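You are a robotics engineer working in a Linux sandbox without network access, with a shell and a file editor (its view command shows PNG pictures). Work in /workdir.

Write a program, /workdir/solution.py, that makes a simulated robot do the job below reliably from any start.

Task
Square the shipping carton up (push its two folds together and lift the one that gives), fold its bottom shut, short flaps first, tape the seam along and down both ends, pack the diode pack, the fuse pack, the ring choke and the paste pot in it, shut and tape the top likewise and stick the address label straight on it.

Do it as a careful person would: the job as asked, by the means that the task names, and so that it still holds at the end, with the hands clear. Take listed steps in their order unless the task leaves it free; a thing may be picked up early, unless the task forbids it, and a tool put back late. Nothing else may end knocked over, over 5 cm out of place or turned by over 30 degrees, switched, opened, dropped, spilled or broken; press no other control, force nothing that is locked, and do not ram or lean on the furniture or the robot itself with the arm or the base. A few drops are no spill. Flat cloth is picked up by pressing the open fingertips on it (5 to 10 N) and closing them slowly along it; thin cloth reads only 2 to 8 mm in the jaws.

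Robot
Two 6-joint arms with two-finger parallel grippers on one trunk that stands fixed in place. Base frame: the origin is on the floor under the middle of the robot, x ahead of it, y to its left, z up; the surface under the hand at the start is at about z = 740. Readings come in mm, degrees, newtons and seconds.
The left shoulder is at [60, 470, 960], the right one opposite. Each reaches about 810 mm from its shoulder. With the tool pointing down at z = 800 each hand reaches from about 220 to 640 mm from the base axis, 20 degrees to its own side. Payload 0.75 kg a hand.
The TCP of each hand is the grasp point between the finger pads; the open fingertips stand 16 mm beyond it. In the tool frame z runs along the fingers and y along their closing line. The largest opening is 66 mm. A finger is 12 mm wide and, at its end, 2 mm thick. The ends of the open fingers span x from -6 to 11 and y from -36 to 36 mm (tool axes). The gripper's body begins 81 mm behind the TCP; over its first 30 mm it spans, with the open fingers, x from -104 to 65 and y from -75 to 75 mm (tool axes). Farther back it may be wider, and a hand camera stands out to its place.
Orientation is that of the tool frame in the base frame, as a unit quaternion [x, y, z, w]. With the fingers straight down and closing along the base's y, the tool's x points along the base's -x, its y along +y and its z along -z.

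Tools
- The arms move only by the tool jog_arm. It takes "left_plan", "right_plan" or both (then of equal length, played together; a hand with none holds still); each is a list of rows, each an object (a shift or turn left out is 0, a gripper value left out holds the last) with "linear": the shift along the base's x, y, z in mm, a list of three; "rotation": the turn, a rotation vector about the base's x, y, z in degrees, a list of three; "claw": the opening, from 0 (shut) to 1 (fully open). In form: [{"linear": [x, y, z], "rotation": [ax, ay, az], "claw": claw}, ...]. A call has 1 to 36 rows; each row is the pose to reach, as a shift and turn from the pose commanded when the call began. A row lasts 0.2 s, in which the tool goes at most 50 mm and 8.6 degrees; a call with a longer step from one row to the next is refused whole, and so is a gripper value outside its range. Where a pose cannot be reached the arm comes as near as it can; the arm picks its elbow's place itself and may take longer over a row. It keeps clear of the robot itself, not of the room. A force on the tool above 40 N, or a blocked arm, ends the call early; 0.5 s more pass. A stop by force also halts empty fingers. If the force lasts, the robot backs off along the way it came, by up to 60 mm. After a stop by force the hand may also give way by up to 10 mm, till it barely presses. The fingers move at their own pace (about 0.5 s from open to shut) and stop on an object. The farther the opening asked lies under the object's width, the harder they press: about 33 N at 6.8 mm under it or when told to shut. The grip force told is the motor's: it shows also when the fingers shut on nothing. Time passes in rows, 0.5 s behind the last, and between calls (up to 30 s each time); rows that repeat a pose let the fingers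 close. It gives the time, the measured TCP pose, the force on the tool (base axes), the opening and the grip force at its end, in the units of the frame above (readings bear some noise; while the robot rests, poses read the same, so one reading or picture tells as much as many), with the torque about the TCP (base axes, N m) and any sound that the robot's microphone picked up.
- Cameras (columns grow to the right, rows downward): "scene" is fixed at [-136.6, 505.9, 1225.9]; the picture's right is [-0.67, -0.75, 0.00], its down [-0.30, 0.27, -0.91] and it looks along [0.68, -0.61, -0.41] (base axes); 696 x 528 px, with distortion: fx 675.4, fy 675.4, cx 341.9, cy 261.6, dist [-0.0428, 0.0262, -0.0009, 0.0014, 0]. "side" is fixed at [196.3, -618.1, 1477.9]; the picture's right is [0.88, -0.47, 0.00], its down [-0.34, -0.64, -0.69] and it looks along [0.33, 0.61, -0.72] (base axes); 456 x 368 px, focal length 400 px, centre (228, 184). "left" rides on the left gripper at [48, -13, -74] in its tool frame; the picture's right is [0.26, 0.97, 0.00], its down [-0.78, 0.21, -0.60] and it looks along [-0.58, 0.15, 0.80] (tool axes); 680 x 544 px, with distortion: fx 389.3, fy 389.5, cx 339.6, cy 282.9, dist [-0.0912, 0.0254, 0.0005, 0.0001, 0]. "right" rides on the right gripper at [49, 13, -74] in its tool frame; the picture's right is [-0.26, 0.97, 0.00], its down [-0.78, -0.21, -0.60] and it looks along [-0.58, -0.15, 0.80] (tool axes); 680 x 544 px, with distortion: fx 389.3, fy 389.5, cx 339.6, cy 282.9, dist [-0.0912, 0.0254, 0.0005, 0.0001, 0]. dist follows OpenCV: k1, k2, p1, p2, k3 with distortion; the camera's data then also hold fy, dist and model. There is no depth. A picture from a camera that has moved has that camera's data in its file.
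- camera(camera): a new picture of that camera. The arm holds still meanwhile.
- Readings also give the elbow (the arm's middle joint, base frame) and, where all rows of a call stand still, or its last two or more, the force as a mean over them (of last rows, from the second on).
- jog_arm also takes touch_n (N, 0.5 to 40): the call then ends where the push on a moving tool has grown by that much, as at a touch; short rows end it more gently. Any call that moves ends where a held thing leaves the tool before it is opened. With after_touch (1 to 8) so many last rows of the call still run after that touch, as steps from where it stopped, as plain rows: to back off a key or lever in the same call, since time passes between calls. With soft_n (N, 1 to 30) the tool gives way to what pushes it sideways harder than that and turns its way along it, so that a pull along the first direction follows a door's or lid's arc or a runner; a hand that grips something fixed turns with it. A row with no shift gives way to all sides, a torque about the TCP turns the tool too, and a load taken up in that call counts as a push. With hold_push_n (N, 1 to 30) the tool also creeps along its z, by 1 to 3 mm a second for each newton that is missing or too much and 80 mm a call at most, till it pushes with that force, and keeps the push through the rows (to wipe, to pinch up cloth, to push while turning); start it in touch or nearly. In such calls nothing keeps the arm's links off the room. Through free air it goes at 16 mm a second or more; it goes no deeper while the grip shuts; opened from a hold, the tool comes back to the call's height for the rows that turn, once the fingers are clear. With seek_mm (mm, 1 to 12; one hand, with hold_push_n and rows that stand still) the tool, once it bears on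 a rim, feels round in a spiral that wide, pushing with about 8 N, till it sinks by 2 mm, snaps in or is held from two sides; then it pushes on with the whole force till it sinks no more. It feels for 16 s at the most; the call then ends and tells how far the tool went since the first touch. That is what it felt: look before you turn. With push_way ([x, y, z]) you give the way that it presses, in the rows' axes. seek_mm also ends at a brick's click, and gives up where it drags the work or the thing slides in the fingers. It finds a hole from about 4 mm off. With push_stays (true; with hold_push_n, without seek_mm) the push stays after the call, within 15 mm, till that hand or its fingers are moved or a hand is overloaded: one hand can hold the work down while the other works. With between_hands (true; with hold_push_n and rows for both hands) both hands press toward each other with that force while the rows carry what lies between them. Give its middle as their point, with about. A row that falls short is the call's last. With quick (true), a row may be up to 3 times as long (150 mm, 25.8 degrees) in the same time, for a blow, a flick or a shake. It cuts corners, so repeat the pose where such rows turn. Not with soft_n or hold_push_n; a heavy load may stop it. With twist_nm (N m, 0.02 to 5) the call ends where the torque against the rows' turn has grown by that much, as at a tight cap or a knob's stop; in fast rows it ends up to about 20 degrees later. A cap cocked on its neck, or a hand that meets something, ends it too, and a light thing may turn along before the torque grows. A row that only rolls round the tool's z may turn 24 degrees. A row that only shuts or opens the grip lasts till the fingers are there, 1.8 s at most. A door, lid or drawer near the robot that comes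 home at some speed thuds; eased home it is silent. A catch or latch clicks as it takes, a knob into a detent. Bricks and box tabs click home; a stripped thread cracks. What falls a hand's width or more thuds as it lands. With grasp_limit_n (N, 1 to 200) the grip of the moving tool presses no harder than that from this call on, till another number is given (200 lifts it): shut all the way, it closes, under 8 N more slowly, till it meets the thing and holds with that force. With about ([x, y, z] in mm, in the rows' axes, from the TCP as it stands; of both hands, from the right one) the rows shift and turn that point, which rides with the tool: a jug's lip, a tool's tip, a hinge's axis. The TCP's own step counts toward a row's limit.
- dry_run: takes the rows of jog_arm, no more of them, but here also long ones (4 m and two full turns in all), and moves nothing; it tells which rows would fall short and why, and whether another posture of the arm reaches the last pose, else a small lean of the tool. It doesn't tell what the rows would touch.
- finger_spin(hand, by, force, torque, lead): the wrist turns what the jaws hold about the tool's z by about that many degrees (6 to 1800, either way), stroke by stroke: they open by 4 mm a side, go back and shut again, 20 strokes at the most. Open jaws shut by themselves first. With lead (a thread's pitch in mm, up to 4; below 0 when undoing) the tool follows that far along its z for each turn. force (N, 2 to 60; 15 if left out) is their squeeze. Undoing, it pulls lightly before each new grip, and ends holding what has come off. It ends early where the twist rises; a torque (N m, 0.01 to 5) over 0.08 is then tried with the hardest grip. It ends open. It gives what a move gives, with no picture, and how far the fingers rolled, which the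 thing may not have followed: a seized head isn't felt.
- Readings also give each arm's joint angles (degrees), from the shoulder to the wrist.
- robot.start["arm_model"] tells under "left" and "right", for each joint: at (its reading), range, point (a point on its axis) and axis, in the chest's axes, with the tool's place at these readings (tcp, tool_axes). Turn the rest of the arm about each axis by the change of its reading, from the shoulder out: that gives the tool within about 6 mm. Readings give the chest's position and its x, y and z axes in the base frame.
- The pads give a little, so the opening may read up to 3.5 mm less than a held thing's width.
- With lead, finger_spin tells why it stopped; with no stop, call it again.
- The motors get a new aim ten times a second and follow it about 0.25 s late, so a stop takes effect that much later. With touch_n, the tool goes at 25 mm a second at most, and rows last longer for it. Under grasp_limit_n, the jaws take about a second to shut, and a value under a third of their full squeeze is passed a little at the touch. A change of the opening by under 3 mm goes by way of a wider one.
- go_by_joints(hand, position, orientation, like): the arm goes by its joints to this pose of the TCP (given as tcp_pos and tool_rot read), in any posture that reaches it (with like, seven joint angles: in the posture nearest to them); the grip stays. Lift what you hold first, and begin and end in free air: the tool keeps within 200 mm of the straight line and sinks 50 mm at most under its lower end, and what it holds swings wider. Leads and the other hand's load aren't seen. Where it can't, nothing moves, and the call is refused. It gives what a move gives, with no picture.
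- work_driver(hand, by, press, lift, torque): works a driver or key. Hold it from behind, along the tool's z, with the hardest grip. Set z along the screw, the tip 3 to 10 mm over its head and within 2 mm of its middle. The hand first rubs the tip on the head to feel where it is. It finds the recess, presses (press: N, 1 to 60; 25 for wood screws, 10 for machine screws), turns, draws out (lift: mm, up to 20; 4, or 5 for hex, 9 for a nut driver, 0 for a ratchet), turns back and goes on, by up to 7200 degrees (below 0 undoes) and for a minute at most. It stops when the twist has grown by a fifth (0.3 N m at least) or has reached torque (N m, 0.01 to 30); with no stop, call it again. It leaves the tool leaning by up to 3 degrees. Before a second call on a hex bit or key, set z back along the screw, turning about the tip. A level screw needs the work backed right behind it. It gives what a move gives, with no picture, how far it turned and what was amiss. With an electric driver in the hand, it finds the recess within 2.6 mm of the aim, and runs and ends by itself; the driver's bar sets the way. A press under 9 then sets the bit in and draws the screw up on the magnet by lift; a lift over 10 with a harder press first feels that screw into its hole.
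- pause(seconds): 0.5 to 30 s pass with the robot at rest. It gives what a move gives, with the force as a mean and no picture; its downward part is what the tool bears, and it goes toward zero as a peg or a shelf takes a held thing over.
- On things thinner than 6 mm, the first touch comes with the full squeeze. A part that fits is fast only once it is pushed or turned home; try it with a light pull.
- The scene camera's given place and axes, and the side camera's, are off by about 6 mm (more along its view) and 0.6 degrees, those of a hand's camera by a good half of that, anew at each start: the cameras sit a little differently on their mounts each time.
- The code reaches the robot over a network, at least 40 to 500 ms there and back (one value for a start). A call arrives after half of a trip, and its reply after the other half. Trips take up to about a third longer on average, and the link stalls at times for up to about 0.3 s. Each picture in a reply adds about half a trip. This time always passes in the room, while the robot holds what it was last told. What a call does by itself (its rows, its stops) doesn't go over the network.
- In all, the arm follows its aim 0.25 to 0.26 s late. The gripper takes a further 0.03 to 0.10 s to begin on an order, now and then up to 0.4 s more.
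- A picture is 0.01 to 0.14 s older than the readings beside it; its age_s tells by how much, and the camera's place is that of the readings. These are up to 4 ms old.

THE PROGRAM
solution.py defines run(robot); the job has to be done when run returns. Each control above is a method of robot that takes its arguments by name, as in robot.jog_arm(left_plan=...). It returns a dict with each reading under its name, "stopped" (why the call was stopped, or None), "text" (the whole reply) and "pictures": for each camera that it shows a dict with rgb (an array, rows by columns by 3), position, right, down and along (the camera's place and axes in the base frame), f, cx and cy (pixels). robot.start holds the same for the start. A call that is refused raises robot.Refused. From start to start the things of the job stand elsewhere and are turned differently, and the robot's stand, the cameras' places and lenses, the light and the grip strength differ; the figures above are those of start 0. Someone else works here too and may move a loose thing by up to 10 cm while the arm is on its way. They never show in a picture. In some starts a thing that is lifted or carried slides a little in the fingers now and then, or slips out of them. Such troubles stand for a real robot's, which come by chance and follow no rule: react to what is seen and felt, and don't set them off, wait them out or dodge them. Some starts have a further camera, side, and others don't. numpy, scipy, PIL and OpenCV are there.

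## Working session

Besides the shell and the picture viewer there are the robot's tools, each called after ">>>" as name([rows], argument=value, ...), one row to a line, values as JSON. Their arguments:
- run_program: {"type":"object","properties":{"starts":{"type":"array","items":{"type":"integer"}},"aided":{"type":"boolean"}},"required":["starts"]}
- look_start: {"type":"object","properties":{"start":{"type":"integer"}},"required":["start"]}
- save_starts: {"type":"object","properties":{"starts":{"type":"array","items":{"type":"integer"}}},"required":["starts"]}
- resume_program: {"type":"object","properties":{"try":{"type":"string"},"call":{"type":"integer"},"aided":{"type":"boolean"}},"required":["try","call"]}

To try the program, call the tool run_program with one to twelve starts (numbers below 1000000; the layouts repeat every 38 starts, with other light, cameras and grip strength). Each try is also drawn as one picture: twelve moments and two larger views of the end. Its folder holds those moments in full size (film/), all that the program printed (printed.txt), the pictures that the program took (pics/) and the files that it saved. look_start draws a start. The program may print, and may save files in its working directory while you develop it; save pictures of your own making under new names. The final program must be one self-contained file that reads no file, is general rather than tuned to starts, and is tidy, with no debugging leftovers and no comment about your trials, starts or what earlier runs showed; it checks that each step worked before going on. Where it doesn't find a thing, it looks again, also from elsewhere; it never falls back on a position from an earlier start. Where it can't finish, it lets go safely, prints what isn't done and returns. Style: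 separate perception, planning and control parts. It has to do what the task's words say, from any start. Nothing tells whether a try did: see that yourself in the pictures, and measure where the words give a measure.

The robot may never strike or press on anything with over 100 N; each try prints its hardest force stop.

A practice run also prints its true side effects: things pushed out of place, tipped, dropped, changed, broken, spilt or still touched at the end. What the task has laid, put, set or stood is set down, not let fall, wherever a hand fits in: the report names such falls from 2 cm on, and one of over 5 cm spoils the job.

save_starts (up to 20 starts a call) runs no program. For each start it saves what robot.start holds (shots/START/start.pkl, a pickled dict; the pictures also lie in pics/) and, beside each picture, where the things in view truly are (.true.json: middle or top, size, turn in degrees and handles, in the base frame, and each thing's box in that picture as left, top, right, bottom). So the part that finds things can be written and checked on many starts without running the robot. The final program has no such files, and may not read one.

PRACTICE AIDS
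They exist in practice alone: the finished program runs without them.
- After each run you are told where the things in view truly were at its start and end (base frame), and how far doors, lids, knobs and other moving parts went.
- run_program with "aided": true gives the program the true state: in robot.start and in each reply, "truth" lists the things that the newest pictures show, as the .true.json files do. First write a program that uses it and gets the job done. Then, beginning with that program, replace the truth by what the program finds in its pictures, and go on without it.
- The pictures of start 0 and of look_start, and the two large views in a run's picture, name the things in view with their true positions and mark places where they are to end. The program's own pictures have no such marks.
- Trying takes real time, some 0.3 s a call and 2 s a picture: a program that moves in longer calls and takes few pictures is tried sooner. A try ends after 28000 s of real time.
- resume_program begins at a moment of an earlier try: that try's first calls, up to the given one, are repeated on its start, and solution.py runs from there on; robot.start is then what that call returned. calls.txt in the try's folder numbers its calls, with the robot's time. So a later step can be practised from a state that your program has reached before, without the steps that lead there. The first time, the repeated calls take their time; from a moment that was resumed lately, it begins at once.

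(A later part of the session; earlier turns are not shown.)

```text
truly, parts that move: shipping carton left bottom flap turns from 90 (shut) to 0 (open) degrees: 0 at the start, 0 to 116.4 on the way, 89.7 at the end; shipping carton front bottom flap turns from 90 (shut) to 0 (open) degrees: 0 at the start, -2.5 to 90.4 on the way, 90 at the end; shipping carton left wall turns from 90 (shut) to 0 (open) degrees: 2 at the start, 2 to 135 on the way, 87.4 at the end; shipping carton back bottom flap turns from 90 (shut) to 0 (open) degrees: 0 at the start, -2.9 to 90.4 on the way, 90 at the end; shipping carton back wall turns from 90 (shut) to 0 (open) degrees: 178 at the start, 45 to 178 on the way, 92.6 at the end; shipping carton left top flap turns from 90 (shut) to 0 (open) degrees: 0 at the start, -0.2 to 131.4 on the way, 89.8 at the end; shipping carton front top flap turns from 90 (shut) to 0 (open) degrees: 0 at the start, -3.3 to 90.4 on the way, 90.1 at the end; shipping carton right bottom flap turns from 90 (shut) to 0 (open) degrees: -0 at the start, -0.2 to 125.7 on the way, 89.7 at the end

start 0: the program ran to its end; ended at 1750 s after 750 calls; force stops 0; side effects: none; picture: runs/072_start0/film.png
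truly, at the start (base frame, mm): shipping carton middle [476.0, -103.0, 742.0], turned -80.0 degrees; diode pack middle [593.0, 246.0, 759.0], turned -83.0 degrees; shipping carton inside top [437.0, -110.0, 813.0], turned -80.0 degrees; fuse pack middle [604.0, 150.0, 760.0], turned -83.0 degrees; ring choke middle [517.0, 240.0, 756.0], turned -83.0 degrees; paste pot middle [528.0, 146.0, 760.0], turned -83.0 degrees; address label middle [344.0, 214.0, 815.0], turned -93.0 degrees; label feeder middle [370.0, 213.0, 777.0], turned -93.0 degrees; shipping carton left bottom flap middle [395.0, -87.0, 748.0], turned to 0.0 degrees (shut 90.0, open 0.0); shipping carton front bottom flap middle [396.0, -117.0, 742.0], turned to 0.0 degrees (shut 90.0, open 0.0); shipping carton left wall middle [471.0, -74.0, 748.0], turned to 2.0 degrees (shut 90.0, open 0.0); shipping carton back bottom flap middle [419.0, -255.0, 751.0], turned to 0.0 degrees (shut 90.0, open 0.0); goods tray middle [560.0, 200.0, 746.0], turned -83.0 degrees; shipping carton left top flap middle [548.0, -61.0, 748.0], turned to 0.0 degrees (shut 90.0, open 0.0); shipping carton right bottom flap middle [428.0, -284.0, 744.0], turned to -0.0 degrees (shut 90.0, open 0.0); shipping carton back wall middle [499.0, -241.0, 751.0], turned to 178.0 degrees (shut 90.0, open 0.0)
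truly, at the end (base frame, mm): shipping carton middle [390.0, -186.0, 787.0], turned 167.0 degrees; diode pack middle [441.0, -96.0, 761.0], turned -102.0 degrees; shipping carton inside top [407.0, -116.0, 748.0], turned 167.0 degrees; fuse pack middle [385.0, -78.0, 761.0], turned -101.0 degrees; ring choke middle [413.0, -164.0, 757.0], turned -167.0 degrees; paste pot middle [359.0, -150.0, 762.0], turned 141.0 degrees; address label middle [411.0, -94.0, 835.0], turned -101.0 degrees; label feeder middle [370.0, 213.0, 777.0], turned -93.0 degrees; shipping carton front top flap middle [398.0, -151.0, 833.0], turned to 90.2 degrees (shut 90.0, open 0.0); red tape gun middle [472.0, -472.0, 769.0], turned 14.0 degrees; shipping carton right top flap middle [340.0, -98.0, 829.0], turned to 89.9 degrees (shut 90.0, open 0.0); shipping carton left top flap middle [468.0, -132.0, 829.0], turned to 89.9 degrees (shut 90.0, open 0.0); shipping carton back top flap middle [409.0, -79.0, 833.0], turned to 90.2 degrees (shut 90.0, open 0.0); shipping carton front bottom flap middle [398.0, -151.0, 742.0], turned to 90.0 degrees (shut 90.0, open 0.0); shipping carton right wall middle [305.0, -91.0, 787.0], turned to 87.5 degrees (shut 90.0, open 0.0); shipping carton left wall middle [503.0, -139.0, 787.0], turned to 87.5 degrees (shut 90.0, open 0.0)
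truly, parts that move: shipping carton left bottom flap turns from 90 (shut) to 0 (open) degrees: 0 at the start, 0 to 124.8 on the way, 89.7 at the end; shipping carton front bottom flap turns from 90 (shut) to 0 (open) degrees: 0 at the start, -0.5 to 90.4 on the way, 90 at the end; shipping carton left wall turns from 90 (shut) to 0 (open) degrees: 2 at the start, 2 to 135 on the way, 87.5 at the end; shipping carton back bottom flap turns from 90 (shut) to 0 (open) degrees: 0 at the start, -1.3 to 90.5 on the way, 90 at the end; shipping carton left top flap turns from 90 (shut) to 0 (open) degrees: 0 at the start, -0.1 to 131.1 on the way, 89.9 at the end; shipping carton right bottom flap turns from 90 (shut) to 0 (open) degrees: -0 at the start, -0 to 126 on the way, 89.7 at the end; shipping carton back wall turns from 90 (shut) to 0 (open) degrees: 178 at the start, 45 to 178 on the way, 92.5 at the end; shipping carton back top flap turns from 90 (shut) to 0 (open) degrees: 0 at the start, -1.5 to 90.4 on the way, 90.2 at the end

start 2: the program ran to its end; ended at 1735 s after 779 calls; force stops 0; side effects: none; picture: runs/072_start2/film.png
truly, at the start (base frame, mm): shipping carton middle [407.0, -47.0, 742.0], turned -84.0 degrees; diode pack middle [514.0, 213.0, 759.0], turned 87.0 degrees; shipping carton inside top [367.0, -52.0, 813.0], turned -84.0 degrees; fuse pack middle [519.0, 310.0, 760.0], turned 87.0 degrees; ring choke middle [590.0, 207.0, 756.0], turned 87.0 degrees; paste pot middle [594.0, 302.0, 760.0], turned 87.0 degrees; address label middle [341.0, 186.0, 815.0], turned -99.0 degrees; label feeder middle [366.0, 182.0, 777.0], turned -99.0 degrees; shipping carton left bottom flap middle [326.0, -26.0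, 748.0], turned to 0.0 degrees (shut 90.0, open 0.0); shipping carton front bottom flap middle [326.0, -56.0, 742.0], turned to 0.0 degrees (shut 90.0, open 0.0); shipping carton left wall middle [403.0, -17.0, 748.0], turned to 2.0 degrees (shut 90.0, open 0.0); shipping carton back bottom flap middle [341.0, -195.0, 751.0], turned to 0.0 degrees (shut 90.0, open 0.0); shipping carton left top flap middle [480.0, -9.0, 748.0], turned to 0.0 degrees (shut 90.0, open 0.0); shipping carton back wall middle [422.0, -186.0, 751.0], turned to 178.0 degrees (shut 90.0, open 0.0); shipping carton front top flap middle [488.0, -38.0, 742.0], turned to 0.0 degrees (shut 90.0, open 0.0); shipping carton right bottom flap middle [349.0, -225.0, 744.0], turned to -0.0 degrees (shut 90.0, open 0.0)
truly, at the end (base frame, mm): shipping carton middle [405.0, -156.0, 787.0], turned 178.0 degrees; diode pack middle [429.0, -61.0, 760.0], turned -99.0 degrees; shipping carton inside top [408.0, -84.0, 748.0], turned 178.0 degrees; fuse pack middle [368.0, -49.0, 762.0], turned -100.0 degrees; ring choke middle [425.0, -125.0, 757.0], turned -50.0 degrees; paste pot middle [371.0, -127.0, 762.0], turned -48.0 degrees; address label middle [400.0, -62.0, 835.0], turned -90.0 degrees; label feeder middle [368.0, 188.0, 777.0], turned -100.0 degrees; red tape gun middle [487.0, -408.0, 769.0], turned 0.0 degrees; shipping carton front top flap middle [407.0, -120.0, 833.0], turned to 90.1 degrees (shut 90.0, open 0.0); shipping carton right top flap middle [339.0, -80.0, 829.0], turned to 89.8 degrees (shut 90.0, open 0.0); shipping carton left top flap middle [471.0, -87.0, 829.0], turned to 89.8 degrees (shut 90.0, open 0.0); shipping carton right wall middle [303.0, -81.0, 787.0],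 turned to 87.6 degrees (shut 90.0, open 0.0); goods tray middle [554.0, 253.0, 746.0], turned 87.0 degrees; shipping carton front bottom flap middle [407.0, -120.0, 742.0], turned to 90.0 degrees (shut 90.0, open 0.0); shipping carton back top flap middle [403.0, -48.0, 833.0], turned to 90.1 degrees (shut 90.0, open 0.0)
truly, parts that move: shipping carton left bottom flap turns from 90 (shut) to 0 (open) degrees: 0 at the start, 0 to 125.2 on the way, 89.7 at the end; shipping carton front bottom flap turns from 90 (shut) to 0 (open) degrees: 0 at the start, -0.9 to 90.4 on the way, 90 at the end; shipping carton left wall turns from 90 (shut) to 0 (open) degrees: 2 at the start, 2 to 135 on the way, 87.6 at the end; shipping carton back bottom flap turns from 90 (shut) to 0 (open) degrees: 0 at the start, -1.1 to 90.4 on the way, 90 at the end; shipping carton left top flap turns from 90 (shut) to 0 (open) degrees: 0 at the start, -0.3 to 126.5 on the way, 89.8 at the end; shipping carton back wall turns from 90 (shut) to 0 (open) degrees: 178 at the start, 45 to 178 on the way, 92.4 at the end; shipping carton front top flap turns from 90 (shut) to 0 (open) degrees: 0 at the start, -0.9 to 90.3 on the way, 90.1 at the end; shipping carton right bottom flap turns from 90 (shut) to 0 (open) degrees: -0 at the start, -0 to 118.9 on the way, 89.7 at the end

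start 4: the program ran to its end; ended at 2247 s after 941 calls; force stops 0; side effects: none; picture: runs/072_start4/film.png
truly, at the start (base frame, mm): shipping carton middle [447.0, -115.0, 742.0], turned -86.0 degrees; diode pack middle [558.0, 207.0, 759.0], turned -90.0 degrees; shipping carton inside top [408.0, -118.0, 813.0], turned -86.0 degrees; fuse pack middle [558.0, 110.0, 760.0], turned -90.0 degrees; ring choke middle [482.0, 210.0, 756.0], turned -90.0 degrees; paste pot middle [482.0, 115.0, 760.0], turned -90.0 degrees; address label middle [323.0, 167.0, 815.0], turned -84.0 degrees; label feeder middle [348.0, 170.0, 777.0], turned -84.0 degrees; goods tray middle [520.0, 165.0, 746.0], turned -90.0 degrees; shipping carton left bottom flap middle [368.0, -90.0, 748.0], turned to 0.0 degrees (shut 90.0, open 0.0); shipping carton front bottom flap middle [366.0, -121.0, 742.0], turned to 0.0 degrees (shut 90.0, open 0.0); shipping carton back bottom flap middle [375.0, -260.0, 751.0], turned to 0.0 degrees (shut 90.0, open 0.0); shipping carton left wall middle [445.0, -85.0, 748.0], turned to 2.0 degrees (shut 90.0, open 0.0); shipping carton right bottom flap middle [381.0, -290.0, 744.0], turned to -0.0 degrees (shut 90.0, open 0.0); shipping carton back wall middle [457.0, -255.0, 751.0], turned to 178.0 degrees (shut 90.0, open 0.0); shipping carton left top flap middle [523.0, -80.0, 748.0], turned to 0.0 degrees (shut 90.0, open 0.0)
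truly, at the end (base frame, mm): shipping carton middle [405.0, -207.0, 787.0], turned 177.0 degrees; diode pack middle [428.0, -112.0, 760.0], turned -97.0 degrees; shipping carton inside top [408.0, -136.0, 748.0], turned 177.0 degrees; fuse pack middle [371.0, -101.0, 762.0], turned -101.0 degrees; ring choke middle [423.0, -181.0, 757.0], turned -116.0 degrees; paste pot middle [369.0, -177.0, 762.0], turned 143.0 degrees; address label middle [338.0, 170.0, 815.0], turned -85.0 degrees; shipping carton front top flap middle [407.0, -172.0, 833.0], turned to 90.2 degrees (shut 90.0, open 0.0); shipping carton right top flap middle [340.0, -131.0, 829.0], turned to 89.9 degrees (shut 90.0, open 0.0); label feeder middle [363.0, 172.0, 777.0], turned -85.0 degrees; shipping carton left top flap middle [472.0, -140.0, 829.0], turned to 89.9 degrees (shut 90.0, open 0.0); shipping carton right wall middle [305.0, -130.0, 787.0], turned to 88.2 degrees (shut 90.0, open 0.0); shipping carton back top flap middle [406.0, -99.0, 833.0], turned to 90.2 degrees (shut 90.0, open 0.0); red tape gun middle [460.0, -534.0, 769.0], turned -18.0 degrees; shipping carton front bottom flap middle [407.0, -172.0, 742.0], turned to 90.0 degrees (shut 90.0, open 0.0); shipping carton left wall middle [508.0, -141.0, 787.0], turned to 88.2 degrees (shut 90.0, open 0.0)
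truly, parts that move: shipping carton left bottom flap turns from 90 (shut) to 0 (open) degrees: 0 at the start, 0 to 114.8 on the way, 89.7 at the end; shipping carton front bottom flap turns from 90 (shut) to 0 (open) degrees: 0 at the start, -2.7 to 90.4 on the way, 90 at the end; shipping carton back bottom flap turns from 90 (shut) to 0 (open) degrees: 0 at the start, -4.2 to 90.4 on the way, 90 at the end; shipping carton left wall turns from 90 (shut) to 0 (open) degrees: 2 at the start, 2 to 92.1 on the way, 88.2 at the end; shipping carton right bottom flap turns from 90 (shut) to 0 (open) degrees: -0 at the start, -0.2 to 126 on the way, 89.7 at the end; shipping carton back wall turns from 90 (shut) to 0 (open) degrees: 178 at the start, 45 to 178 on the way, 91.8 at the end; shipping carton left top flap turns from 90 (shut) to 0 (open) degrees: 0 at the start, -0.1 to 127 on the way, 89.9 at the end; shipping carton right wall turns from 90 (shut) to 0 (open) degrees: 2 at the start, 2 to 135 on the way, 88.2 at the end

start 7: the program ran to its end; ended at 878 s after 361 calls; force stops 0; side effects: none; picture: runs/072_start7/film.png
truly, at the start (base frame, mm): shipping carton middle [467.0, -67.0, 742.0], turned -88.0 degrees; diode pack middle [575.0, 209.0, 759.0], turned 100.0 degrees; shipping carton inside top [427.0, -68.0, 813.0], turned -88.0 degrees; fuse pack middle [558.0, 305.0, 760.0], turned 100.0 degrees; ring choke middle [650.0, 219.0, 756.0], turned 100.0 degrees; paste pot middle [634.0, 313.0, 760.0], turned 100.0 degrees; address label middle [343.0, 219.0, 815.0], turned -92.0 degrees; label feeder middle [369.0, 219.0, 777.0], turned -92.0 degrees; goods tray middle [605.0, 257.0, 746.0], turned 100.0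 degrees; shipping carton left bottom flap middle [389.0, -39.0, 748.0], turned to 0.0 degrees (shut 90.0, open 0.0); shipping carton front bottom flap middle [386.0, -70.0, 742.0], turned to 0.0 degrees (shut 90.0, open 0.0); shipping carton back bottom flap middle [391.0, -209.0, 751.0], turned to 0.0 degrees (shut 90.0, open 0.0); shipping carton left wall middle [466.0, -36.0, 748.0], turned to 2.0 degrees (shut 90.0, open 0.0); shipping carton back wall middle [472.0, -206.0, 751.0], turned to 178.0 degrees (shut 90.0, open 0.0); shipping carton left top flap middle [543.0, -34.0, 748.0], turned to 0.0 degrees (shut 90.0, open 0.0); shipping carton front top flap middle [548.0, -64.0, 742.0], turned to 0.0 degrees (shut 90.0, open 0.0)
truly, at the end (base frame, mm): shipping carton middle [371.0, -128.0, 856.0], turned 0.0 degrees; diode pack middle [575.0, 209.0, 759.0], turned 100.0 degrees; shipping carton inside top [371.0, -56.0, 896.0], turned 0.0 degrees; fuse pack middle [558.0, 305.0, 760.0], turned 100.0 degrees; ring choke middle [650.0, 219.0, 756.0], turned 100.0 degrees; paste pot middle [634.0, 313.0, 760.0], turned 100.0 degrees; address label middle [343.0, 219.0, 815.0], turned -92.0 degrees; label feeder middle [369.0, 219.0, 777.0], turned -92.0 degrees; shipping carton front bottom flap middle [371.0, -100.0, 924.0], turned to 53.0 degrees (shut 90.0, open 0.0); red tape gun middle [489.0, -367.0, 767.0], turned 109.0 degrees; shipping carton left bottom flap middle [307.0, -58.0, 899.0], turned to 88.6 degrees (shut 90.0, open 0.0); shipping carton front top flap middle [371.0, -127.0, 775.0], turned to 1.6 degrees (shut 90.0, open 0.0); shipping carton right bottom flap middle [440.0, -55.0, 899.0], turned to 88.6 degrees (shut 90.0, open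 0.0); shipping carton left wall middle [272.0, -56.0, 856.0], turned to 87.5 degrees (shut 90.0, open 0.0); shipping carton back bottom flap middle [377.0, -13.0, 924.0], turned to 53.0 degrees (shut 90.0, open 0.0); shipping carton right wall middle [475.0, -56.0, 856.0], turned to 87.5 degrees (shut 90.0, open 0.0)
truly, parts that move: shipping carton left bottom flap turns from 90 (shut) to 0 (open) degrees: 0 at the start, 0 to 125.5 on the way, 88.6 at the end; shipping carton front bottom flap turns from 90 (shut) to 0 (open) degrees: 0 at the start, -1.2 to 90.4 on the way, 53 at the end; shipping carton back bottom flap turns from 90 (shut) to 0 (open) degrees: 0 at the start, -0.1 to 90.5 on the way, 53 at the end; shipping carton left wall turns from 90 (shut) to 0 (open) degrees: 2 at the start, 2 to 135 on the way, 87.5 at the end; shipping carton back wall turns from 90 (shut) to 0 (open) degrees: 178 at the start, 45 to 178 on the way, 92.5 at the end; shipping carton left top flap turns from 90 (shut) to 0 (open) degrees: 0 at the start, 0 to 0 on the way, 0 at the end; shipping carton front top flap turns from 90 (shut) to 0 (open) degrees: 0 at the start, -1 to 4.7 on the way, 1.6 at the end; shipping carton back top flap turns from 90 (shut) to 0 (open) degrees: 0 at the start, -2.1 to 2.2 on the way, -0.2 at the end

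start 9: the program ran to its end; ended at 1272 s after 546 calls; force stops 0; side effects: none; picture: runs/072_start9/film.png
truly, at the start (base frame, mm): shipping carton middle [477.0, -53.0, 742.0], turned -90.0 degrees; diode pack middle [532.0, 250.0, 759.0], turned -2.0 degrees; shipping carton inside top [437.0, -53.0, 813.0], turned -90.0 degrees; fuse pack middle [629.0, 246.0, 760.0], turned -2.0 degrees; ring choke middle [525.0, 174.0, 756.0], turned -2.0 degrees; paste pot middle [620.0, 170.0, 760.0], turned -2.0 degrees; address label middle [352.0, 260.0, 815.0], turned -92.0 degrees; label feeder middle [378.0, 259.0, 777.0], turned -92.0 degrees; shipping carton back bottom flap middle [396.0, -193.0, 751.0], turned to 0.0 degrees (shut 90.0, open 0.0); shipping carton front bottom flap middle [395.0, -53.0, 742.0], turned to 0.0 degrees (shut 90.0, open 0.0); shipping carton left bottom flap middle [399.0, -23.0, 748.0], turned to 0.0 degrees (shut 90.0, open 0.0); shipping carton right bottom flap middle [400.0, -223.0, 744.0], turned to -0.0 degrees (shut 90.0, open 0.0); goods tray middle [572.0, 210.0, 746.0], turned -2.0 degrees; shipping carton back wall middle [477.0, -193.0, 751.0], turned to 178.0 degrees (shut 90.0, open 0.0); shipping carton left wall middle [477.0, -23.0, 748.0], turned to 2.0 degrees (shut 90.0, open 0.0); shipping carton right wall middle [478.0, -223.0, 744.0], turned to 2.0 degrees (shut 90.0, open 0.0)
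truly, at the end (base frame, mm): shipping carton middle [411.0, -211.0, 856.0], turned 0.0 degrees; diode pack middle [532.0, 250.0, 759.0], turned -2.0 degrees; shipping carton inside top [411.0, -139.0, 896.0], turned 0.0 degrees; fuse pack middle [629.0, 246.0, 760.0], turned -2.0 degrees; ring choke middle [525.0, 174.0, 756.0], turned -2.0 degrees; paste pot middle [620.0, 170.0, 760.0], turned -2.0 degrees; address label middle [352.0, 260.0, 815.0], turned -92.0 degrees; shipping carton front bottom flap middle [411.0, -175.0, 902.0], turned to 90.3 degrees (shut 90.0, open 0.0); shipping carton left bottom flap middle [348.0, -141.0, 898.0], turned to 90.0 degrees (shut 90.0, open 0.0); label feeder middle [378.0, 259.0, 777.0], turned -92.0 degrees; shipping carton left wall middle [312.0, -139.0, 856.0], turned to 87.3 degrees (shut 90.0, open 0.0); shipping carton front top flap middle [411.0, -211.0, 775.0], turned to 0.3 degrees (shut 90.0, open 0.0); shipping carton right bottom flap middle [480.0, -138.0, 898.0], turned to 90.0 degrees (shut 90.0, open 0.0); shipping carton back bottom flap middle [417.0, -103.0, 902.0], turned to 90.3 degrees (shut 90.0, open 0.0); shipping carton left top flap middle [312.0, -139.0, 779.0], turned to 0.0 degrees (shut 90.0, open 0.0); shipping carton right wall middle [516.0, -139.0, 856.0], turned to 87.3 degrees (shut 90.0, open 0.0)
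truly, parts that move: shipping carton back bottom flap turns from 90 (shut) to 0 (open) degrees: 0 at the start, 0 to 90.4 on the way, 90.3 at the end; shipping carton front bottom flap turns from 90 (shut) to 0 (open) degrees: 0 at the start, -0.2 to 90.4 on the way, 90.3 at the end; shipping carton left bottom flap turns from 90 (shut) to 0 (open) degrees: 0 at the start, 0 to 125.4 on the way, 90 at the end; shipping carton right bottom flap turns from 90 (shut) to 0 (open) degrees: -0 at the start, -0 to 118.8 on the way, 90 at the end; shipping carton back wall turns from 90 (shut) to 0 (open) degrees: 178 at the start, 45 to 178 on the way, 92.7 at the end; shipping carton left wall turns from 90 (shut) to 0 (open) degrees: 2 at the start, 2 to 135 on the way, 87.3 at the end; shipping carton right wall turns from 90 (shut) to 0 (open) degrees: 2 at the start, 2 to 135 on the way, 87.3 at the end; shipping carton right top flap turns from 90 (shut) to 0 (open) degrees: -0 at the start, -0.1 to -0 on the way, -0 at the end

start 10: the program ran to its end; ended at 1804 s after 721 calls; force stops 0; side effects: none; picture: runs/072_start10/film.png
truly, at the start (base frame, mm): shipping carton middle [518.0, -53.0, 742.0], turned -160.0 degrees; diode pack middle [608.0, 257.0, 759.0], turned -90.0 degrees; shipping carton inside top [505.0, -15.0, 813.0], turned -160.0 degrees; fuse pack middle [608.0, 160.0, 760.0], turned -90.0 degrees; ring choke middle [532.0, 260.0, 756.0], turned -90.0 degrees; paste pot middle [532.0, 165.0, 760.0], turned -90.0 degrees; address label middle [361.0, 234.0, 815.0], turned -76.0 degrees; label feeder middle [386.0, 240.0, 777.0], turned -76.0 degrees; goods tray middle [570.0, 215.0, 746.0], turned -90.0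 degrees; shipping carton back bottom flap middle [359.0, -24.0, 751.0], turned to 0.0 degrees (shut 90.0, open 0.0); shipping carton right bottom flap middle [332.0, -38.0, 744.0], turned to -0.0 degrees (shut 90.0, open 0.0); shipping carton front bottom flap middle [490.0, 24.0, 742.0], turned to 0.0 degrees (shut 90.0, open 0.0); shipping carton right wall middle [358.0, -111.0, 744.0], turned to 2.0 degrees (shut 90.0, open 0.0); shipping carton back wall middle [387.0, -101.0, 751.0], turned to 178.0 degrees (shut 90.0, open 0.0); shipping carton left bottom flap middle [520.0, 30.0, 748.0], turned to 0.0 degrees (shut 90.0, open 0.0); shipping carton right top flap middle [385.0, -184.0, 744.0], turned to -0.0 degrees (shut 90.0, open 0.0)
truly, at the end (base frame, mm): shipping carton middle [395.0, -155.0, 787.0], turned 175.0 degrees; diode pack middle [422.0, -58.0, 760.0], turned -92.0 degrees; shipping carton inside top [400.0, -84.0, 748.0], turned 175.0 degrees; fuse pack middle [365.0, -44.0, 762.0], turned -94.0 degrees; ring choke middle [416.0, -128.0, 757.0], turned -180.0 degrees; paste pot middle [356.0, -127.0, 762.0], turned 101.0 degrees; address label middle [397.0, -63.0, 835.0], turned -94.0 degrees; label feeder middle [386.0, 240.0, 777.0], turned -76.0 degrees; shipping carton front top flap middle [398.0, -120.0, 833.0], turned to 90.1 degrees (shut 90.0, open 0.0); red tape gun middle [535.0, -474.0, 769.0], turned 24.0 degrees; shipping carton right top flap middle [332.0, -77.0, 829.0], turned to 89.8 degrees (shut 90.0, open 0.0); shipping carton left top flap middle [463.0, -90.0, 829.0], turned to 89.8 degrees (shut 90.0, open 0.0); shipping carton right wall middle [296.0, -75.0, 787.0], turned to 87.4 degrees (shut 90.0, open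 0.0); shipping carton front bottom flap middle [398.0, -120.0, 742.0], turned to 90.0 degrees (shut 90.0, open 0.0); shipping carton back top flap middle [397.0, -47.0, 833.0], turned to 90.1 degrees (shut 90.0, open 0.0); goods tray middle [570.0, 216.0, 746.0], turned -90.0 degrees
truly, parts that move: shipping carton back bottom flap turns from 90 (shut) to 0 (open) degrees: 0 at the start, -1.4 to 90.6 on the way, 90 at the end; shipping carton right bottom flap turns from 90 (shut) to 0 (open) degrees: -0 at the start, -0 to 125.8 on the way, 89.7 at the end; shipping carton front bottom flap turns from 90 (shut) to 0 (open) degrees: 0 at the start, -0.6 to 90.4 on the way, 90 at the end; shipping carton right wall turns from 90 (shut) to 0 (open) degrees: 2 at the start, 2 to 135 on the way, 87.4 at the end; shipping carton back wall turns from 90 (shut) to 0 (open) degrees: 178 at the start, 45 to 178 on the way, 92.6 at the end; shipping carton left bottom flap turns from 90 (shut) to 0 (open) degrees: 0 at the start, 0 to 125.6 on the way, 89.7 at the end; shipping carton right top flap turns from 90 (shut) to 0 (open) degrees: -0 at the start, -0.2 to 115.5 on the way, 89.8 at the end; shipping carton back top flap turns from 90 (shut) to 0 (open) degrees: 0 at the start, -2.7 to 90.4 on the way, 90.1 at the end

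start 14: the program ran to its end; ended at 749 s after 302 calls; force stops 1, the hardest at 44 N; side effects: none; picture: runs/072_start14/film.png
truly, at the start (base frame, mm): shipping carton middle [471.0, -92.0, 742.0], turned -98.0 degrees; diode pack middle [602.0, 240.0, 759.0], turned -90.0 degrees; shipping carton inside top [431.0, -87.0, 813.0], turned -98.0 degrees; fuse pack middle [602.0, 143.0, 760.0], turned -90.0 degrees; ring choke middle [526.0, 243.0, 756.0], turned -90.0 degrees; paste pot middle [526.0, 148.0, 760.0], turned -90.0 degrees; address label middle [350.0, 204.0, 815.0], turned -83.0 degrees; label feeder middle [376.0, 207.0, 777.0], turned -83.0 degrees; goods tray middle [564.0, 198.0, 746.0], turned -90.0 degrees; shipping carton left bottom flap middle [398.0, -52.0, 748.0], turned to 0.0 degrees (shut 90.0, open 0.0); shipping carton front bottom flap middle [390.0, -82.0, 742.0], turned to 0.0 degrees (shut 90.0, open 0.0); shipping carton back bottom flap middle [371.0, -220.0, 751.0], turned to 0.0 degrees (shut 90.0, open 0.0); shipping carton left wall middle [475.0, -63.0, 748.0], turned to 2.0 degrees (shut 90.0, open 0.0); shipping carton right bottom flap middle [371.0, -251.0, 744.0], turned to -0.0 degrees (shut 90.0, open 0.0); shipping carton back wall middle [452.0, -231.0, 751.0], turned to 178.0 degrees (shut 90.0, open 0.0); shipping carton right wall middle [448.0, -261.0, 744.0], turned to 2.0 degrees (shut 90.0, open 0.0)
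truly, at the end (base frame, mm): shipping carton middle [414.0, -178.0, 856.0], turned 0.0 degrees; diode pack middle [602.0, 240.0, 759.0], turned -90.0 degrees; shipping carton inside top [414.0, -106.0, 896.0], turned 0.0 degrees; fuse pack middle [602.0, 143.0, 760.0], turned -90.0 degrees; ring choke middle [526.0, 243.0, 756.0], turned -90.0 degrees; paste pot middle [526.0, 148.0, 760.0], turned -90.0 degrees; address label middle [350.0, 204.0, 815.0], turned -83.0 degrees; shipping carton front bottom flap middle [414.0, -178.0, 938.0], turned to -0.7 degrees (shut 90.0, open 0.0); shipping carton left bottom flap middle [344.0, -108.0, 920.0], turned to 51.8 degrees (shut 90.0, open 0.0); label feeder middle [376.0, 207.0, 777.0], turned -83.0 degrees; shipping carton left wall middle [316.0, -107.0, 856.0], turned to 86.3 degrees (shut 90.0, open 0.0); red tape gun middle [502.0, -422.0, 769.0], turned 19.0 degrees; shipping carton front top flap middle [414.0, -178.0, 775.0], turned to -1.3 degrees (shut 90.0, open 0.0); shipping carton right bottom flap middle [489.0, -103.0, 916.0], turned to 60.3 degrees (shut 90.0, open 0.0); shipping carton left top flap middle [316.0, -107.0, 779.0], turned to 0.0 degrees (shut 90.0, open 0.0); shipping carton back bottom flap middle [422.0, -33.0, 938.0], turned to -1.5 degrees (shut 90.0, open 0.0)
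truly, parts that move: shipping carton left bottom flap turns from 90 (shut) to 0 (open) degrees: 0 at the start, 0 to 110.9 on the way, 51.8 at the end; shipping carton front bottom flap turns from 90 (shut) to 0 (open) degrees: 0 at the start, -2.9 to 0.5 on the way, -0.7 at the end; shipping carton back bottom flap turns from 90 (shut) to 0 (open) degrees: 0 at the start, -3.5 to 0 on the way, -1.5 at the end; shipping carton left wall turns from 90 (shut) to 0 (open) degrees: 2 at the start, 2 to 92.1 on the way, 86.3 at the end; shipping carton right bottom flap turns from 90 (shut) to 0 (open) degrees: -0 at the start, -0 to 125.7 on the way, 60.3 at the end; shipping carton back wall turns from 90 (shut) to 0 (open) degrees: 178 at the start, 45 to 178 on the way, 93.7 at the end; shipping carton right wall turns from 90 (shut) to 0 (open) degrees: 2 at the start, 2 to 135 on the way, 86.3 at the end; shipping carton back top flap turns from 90 (shut) to 0 (open) degrees: 0 at the start, 0 to 7.4 on the way, 0.9 at the end

start 17: the program ran to its end; ended at 1833 s after 738 calls; force stops 0; side effects: none; picture: runs/072_start17/film.png
truly, at the start (base frame, mm): shipping carton middle [501.0, -147.0, 742.0], turned -95.0 degrees; diode pack middle [608.0, 207.0, 759.0], turned -90.0 degrees; shipping carton inside top [461.0, -144.0, 813.0], turned -95.0 degrees; fuse pack middle [608.0, 110.0, 760.0], turned -90.0 degrees; ring choke middle [532.0, 210.0, 756.0], turned -90.0 degrees; paste pot middle [532.0, 115.0, 760.0], turned -90.0 degrees; address label middle [374.0, 112.0, 815.0], turned -95.0 degrees; label feeder middle [400.0, 110.0, 777.0], turned -95.0 degrees; shipping carton left bottom flap middle [426.0, -111.0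, 748.0], turned to 0.0 degrees (shut 90.0, open 0.0); shipping carton front bottom flap middle [420.0, -141.0, 742.0], turned to 0.0 degrees (shut 90.0, open 0.0); goods tray middle [570.0, 165.0, 746.0], turned -90.0 degrees; shipping carton left wall middle [503.0, -117.0, 748.0], turned to 2.0 degrees (shut 90.0, open 0.0); shipping carton back bottom flap middle [409.0, -280.0, 751.0], turned to 0.0 degrees (shut 90.0, open 0.0); shipping carton right bottom flap middle [410.0, -311.0, 744.0], turned to -0.0 degrees (shut 90.0, open 0.0); shipping carton back wall middle [490.0, -287.0, 751.0], turned to 178.0 degrees (shut 90.0, open 0.0); shipping carton left top flap middle [580.0, -123.0, 748.0], turned to 0.0 degrees (shut 90.0, open 0.0)
truly, at the end (base frame, mm): shipping carton middle [402.0, -144.0, 787.0], turned -178.0 degrees; diode pack middle [420.0, -47.0, 760.0], turned -86.0 degrees; shipping carton inside top [399.0, -73.0, 748.0], turned -178.0 degrees; fuse pack middle [368.0, -38.0, 761.0], turned -85.0 degrees; ring choke middle [416.0, -115.0, 757.0], turned -152.0 degrees; paste pot middle [361.0, -116.0, 762.0], turned 89.0 degrees; address label middle [399.0, -55.0, 835.0], turned -87.0 degrees; red tape gun middle [486.0, -460.0, 769.0], turned -7.0 degrees; shipping carton front top flap middle [400.0, -109.0, 833.0], turned to 90.1 degrees (shut 90.0, open 0.0); shipping carton right top flap middle [330.0, -74.0, 829.0], turned to 89.8 degrees (shut 90.0, open 0.0); label feeder middle [381.0, 116.0, 777.0], turned -96.0 degrees; shipping carton right wall middle [294.0, -77.0, 787.0], turned to 87.5 degrees (shut 90.0, open 0.0); shipping carton left top flap middle [462.0, -72.0, 829.0], turned to 89.8 degrees (shut 90.0, open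 0.0); shipping carton front bottom flap middle [400.0, -109.0, 742.0], turned to 90.0 degrees (shut 90.0, open 0.0); shipping carton back top flap middle [391.0, -37.0, 833.0], turned to 90.1 degrees (shut 90.0, open 0.0); shipping carton left wall middle [498.0, -69.0, 787.0], turned to 87.5 degrees (shut 90.0, open 0.0)
truly, parts that move: shipping carton left bottom flap turns from 90 (shut) to 0 (open) degrees: 0 at the start, 0 to 115.6 on the way, 89.7 at the end; shipping carton front bottom flap turns from 90 (shut) to 0 (open) degrees: 0 at the start, -5 to 90.4 on the way, 90 at the end; shipping carton left wall turns from 90 (shut) to 0 (open) degrees: 2 at the start, 2 to 135 on the way, 87.5 at the end; shipping carton back bottom flap turns from 90 (shut) to 0 (open) degrees: 0 at the start, -7.2 to 90.4 on the way, 90 at the end; shipping carton right bottom flap turns from 90 (shut) to 0 (open) degrees: -0 at the start, -0 to 125.9 on the way, 89.7 at the end; shipping carton back wall turns from 90 (shut) to 0 (open) degrees: 178 at the start, 45 to 178 on the way, 92.5 at the end; shipping carton left top flap turns from 90 (shut) to 0 (open) degrees: 0 at the start, -0.9 to 126.7 on the way, 89.8 at the end; shipping carton right wall turns from 90 (shut) to 0 (open) degrees: 2 at the start, 2 to 135 on the way, 87.5 at the end

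start 18: the program ran to its end; ended at 2461 s after 1065 calls; force stops 0; side effects: none; picture: runs/072_start18/film.png
truly, at the start (base frame, mm): shipping carton middle [465.0, -71.0, 742.0], turned -81.0 degrees; diode pack middle [621.0, 198.0, 759.0], turned 100.0 degrees; shipping carton inside top [426.0, -77.0, 813.0], turned -81.0 degrees; fuse pack middle [604.0, 293.0, 760.0], turned 100.0 degrees; ring choke middle [696.0, 208.0, 756.0], turned 100.0 degrees; paste pot middle [680.0, 302.0, 760.0], turned 100.0 degrees; address label middle [342.0, 156.0, 815.0], turned -90.0 degrees; label feeder middle [368.0, 156.0, 777.0], turned -90.0 degrees; shipping carton left bottom flap middle [384.0, -53.0, 748.0], turned to 0.0 degrees (shut 90.0, open 0.0); shipping carton front bottom flap middle [384.0, -83.0, 742.0], turned to 0.0 degrees (shut 90.0, open 0.0); shipping carton left wall middle [460.0, -41.0, 748.0], turned to 2.0 degrees (shut 90.0, open 0.0); shipping carton back bottom flap middle [406.0, -221.0, 751.0], turned to 0.0 degrees (shut 90.0, open 0.0); shipping carton right bottom flap middle [415.0, -251.0, 744.0], turned to -0.0 degrees (shut 90.0, open 0.0); shipping carton left top flap middle [536.0, -29.0, 748.0], turned to 0.0 degrees (shut 90.0, open 0.0); shipping carton back wall middle [486.0, -209.0, 751.0], turned to 178.0 degrees (shut 90.0, open 0.0); shipping carton front top flap middle [545.0, -58.0, 742.0], turned to 0.0 degrees (shut 90.0, open 0.0)
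truly, at the end (base frame, mm): shipping carton middle [408.0, -213.0, 787.0], turned -180.0 degrees; diode pack middle [427.0, -112.0, 760.0], turned -87.0 degrees; shipping carton inside top [408.0, -141.0, 748.0], turned -180.0 degrees; fuse pack middle [369.0, -106.0, 762.0], turned 90.0 degrees; ring choke middle [424.0, -186.0, 757.0], turned -37.0 degrees; paste pot middle [369.0, -185.0, 762.0], turned -6.0 degrees; address label middle [332.0, 160.0, 815.0], turned -90.0 degrees; shipping carton front top flap middle [408.0, -177.0, 833.0], turned to 90.2 degrees (shut 90.0, open 0.0); shipping carton right top flap middle [339.0, -140.0, 829.0], turned to 90.0 degrees (shut 90.0, open 0.0); label feeder middle [358.0, 160.0, 777.0], turned -90.0 degrees; shipping carton right wall middle [303.0, -142.0, 787.0], turned to 87.7 degrees (shut 90.0, open 0.0); shipping carton left top flap middle [471.0, -142.0, 829.0], turned to 90.0 degrees (shut 90.0, open 0.0); shipping carton back top flap middle [402.0, -105.0, 833.0], turned to 90.3 degrees (shut 90.0, open 0.0); red tape gun middle [505.0, -486.0, 769.0], turned -25.0 degrees; shipping carton front bottom flap middle [408.0, -177.0, 742.0], turned to 90.0 degrees (shut 90.0, open 0.0); shipping carton left wall middle [507.0, -140.0, 787.0], turned to 87.7 degrees (shut 90.0, open 0.0)
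truly, parts that move: shipping carton left bottom flap turns from 90 (shut) to 0 (open) degrees: 0 at the start, 0 to 115.2 on the way, 89.7 at the end; shipping carton front bottom flap turns from 90 (shut) to 0 (open) degrees: 0 at the start, -3.5 to 90.4 on the way, 90 at the end; shipping carton left wall turns from 90 (shut) to 0 (open) degrees: 2 at the start, 2 to 135 on the way, 87.7 at the end; shipping carton back bottom flap turns from 90 (shut) to 0 (open) degrees: 0 at the start, -4.5 to 90.3 on the way, 90 at the end; shipping carton right bottom flap turns from 90 (shut) to 0 (open) degrees: -0 at the start, -0.8 to 125.8 on the way, 89.7 at the end; shipping carton left top flap turns from 90 (shut) to 0 (open) degrees: 0 at the start, 0 to 131.3 on the way, 90 at the end; shipping carton back wall turns from 90 (shut) to 0 (open) degrees: 178 at the start, 45 to 178 on the way, 92.3 at the end; shipping carton front top flap turns from 90 (shut) to 0 (open) degrees: 0 at the start, -2.9 to 90.4 on the way, 90.2 at the end
```

```bash
cd /workdir; for s in 5 14 7 9 4 18 11 24 0 2 10 17; do echo "=== $s"; grep -E "TROUBLE|FAILED|stopped|thud|== end|not done" runs/072_start$s/out.txt | cut -c1-220 | head -20; done; cat tmp/u7.txt | wc -l
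```

```text
=== 5
TROUBLE the carton fell flat again @ 117 open_carton>_t
TROUBLE the short flaps do not go down @ 226 fold_long_flaps>wedge_short_flaps>_t
TROUBLE the short flaps do not go down @ 264 fold_long_flaps>wedge_short_flaps>_t
TROUBLE the short flaps do not go down @ 285 fold_long_flaps>wedge_short_flaps>_t
TROUBLE the short flaps do not go down @ 305 fold_long_flaps>wedge_short_flaps>_t
TROUBLE the short flaps do not go down @ 339 fold_long_flaps>wedge_short_flaps>_t
339 FAILED ("Trouble(Trouble('the short flaps do not go down'))", ['attempt'])
== end call 394 t955 real 1498 cpu 94
=== 14
81 !! ['stopped in row 4 (right hand): the force on the tool passed its limit at 44 N (the readings are from after the stop); the commanded pose is now the measured one']
TROUBLE stopped in row 4 (right hand): the force on the tool passed its limit at 44 N (the readings are from after the stop); the commanded pose is now the measured one @ 81 open_carton>feel_down>move>_t
TROUBLE the short flaps do not go down @ 193 fold_long_flaps>wedge_short_flaps>_t
TROUBLE the short flaps do not go down @ 230 fold_long_flaps>wedge_short_flaps>_t
TROUBLE the short flaps do not go down @ 253 fold_long_flaps>wedge_short_flaps>_t
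TROUBLE the short flaps do not go down @ 273 fold_long_flaps>wedge_short_flaps>_t
TROUBLE the short flaps do not go down @ 293 fold_long_flaps>wedge_short_flaps>_t
293 FAILED ("Trouble(Trouble('the short flaps do not go down'))", ['attempt'])
== end call 302 t749 real 1263 cpu 103
=== 7
TROUBLE the tape does not take on the far end @ 241 tape>roll_tape>_t
244 !! ['stopped in row 25 (right hand): the held thing left the tool; the commanded pose is now the measured one']
TROUBLE stopped in row 25 (right hand): the held thing left the tool; the commanded pose is now the measured one @ 244 recover>withdraw>return_gun>move>_t
TROUBLE the gun was not found @ 292 tape>fetch_gun>find>_t
TROUBLE the gun was not found @ 322 tape>fetch_gun>find>_t
TROUBLE the gun was not found @ 352 tape>fetch_gun>find>_t
352 FAILED ("Trouble(Trouble('the gun was not found'))", ['attempt'])
== end call 361 t878 real 1576 cpu 112
=== 9
TROUBLE the tape does not take on the far end @ 262 tape>roll_tape>_t
TROUBLE the tape does not take on the near end @ 345 tape>roll_tape>lay_near_end>_t
TROUBLE the tape does not take on the far end @ 413 tape>roll_tape>_t
TROUBLE the tape does not take on the far end @ 475 tape>roll_tape>_t
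TROUBLE the tape does not take on the far end @ 530 tape>roll_tape>_t
530 FAILED ("Trouble(Trouble('the tape does not take on the far end'))", ['attempt'])
== end call 546 t1272 real 2168 cpu 123
=== 4
TROUBLE the seam is not taped shut @ 284 tape>_t
377 !! ['heard: thud']
TROUBLE the tape tore @ 675 tape>roll_tape>lay_top><genexpr>>lay>_t
TROUBLE the tape tore @ 734 tape>roll_tape>lay>_t
TROUBLE the tape tore @ 782 tape>roll_tape>lay_top><genexpr>>lay>_t
TROUBLE the tape tore @ 834 tape>roll_tape>lay_top><genexpr>>lay>_t
TROUBLE the tape does not take on the near end @ 903 tape>roll_tape>lay_near_end>_t
903 FAILED ("Trouble(Trouble('the tape does not take on the near end'))", ['attempt'])
== end call 941 t2247 real 3477 cpu 170
=== 18
TROUBLE the tape does not take on the near end @ 298 tape>roll_tape>lay_near_end>_t
TROUBLE the tape tore @ 745 tape>roll_tape>lay_top><genexpr>>lay>_t
TROUBLE the tape does not take on the near end @ 812 tape>roll_tape>lay_near_end>_t
TROUBLE the tape does not take on the near end @ 900 tape>roll_tape>lay_near_end>_t
TROUBLE the tape tore @ 960 tape>roll_tape>lay>_t
TROUBLE the tape does not take on the near end @ 1028 tape>roll_tape>lay_near_end>_t
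1028 FAILED ("Trouble(Trouble('the tape does not take on the near end'))", ['attempt'])
== end call 1065 t2461 real 3855 cpu 205
=== 11
TROUBLE the carton fell flat again @ 115 open_carton>_t
TROUBLE the carton fell flat again @ 171 open_carton>_t
429 !! ['heard: thud']
== end call 817 t1975 real 2955 cpu 186
=== 24
314 !! ['heard: thud']
== end call 729 t1936 real 2891 cpu 177
=== 0
TROUBLE the carton fell flat again @ 101 open_carton>_t
345 !! ['heard: thud']
TROUBLE the paste pot is not where it was seen @ 487 pack>fetch_good>take>confirm>_t
== end call 750 t1750 real 2744 cpu 174
=== 2
TROUBLE the carton fell flat again @ 117 open_carton>_t
363 !! ['heard: thud']
== end call 779 t1735 real 2680 cpu 170
=== 10
469 !! ['stopped in row 5 (right hand): the held thing left the tool; the commanded pose is now the measured one']
TROUBLE stopped in row 5 (right hand): the held thing left the tool; the commanded pose is now the measured one @ 469 pack>fetch_good>take>move>_t
== end call 721 t1804 real 2741 cpu 155
=== 17
== end call 738 t1833 real 2740 cpu 170
277
```

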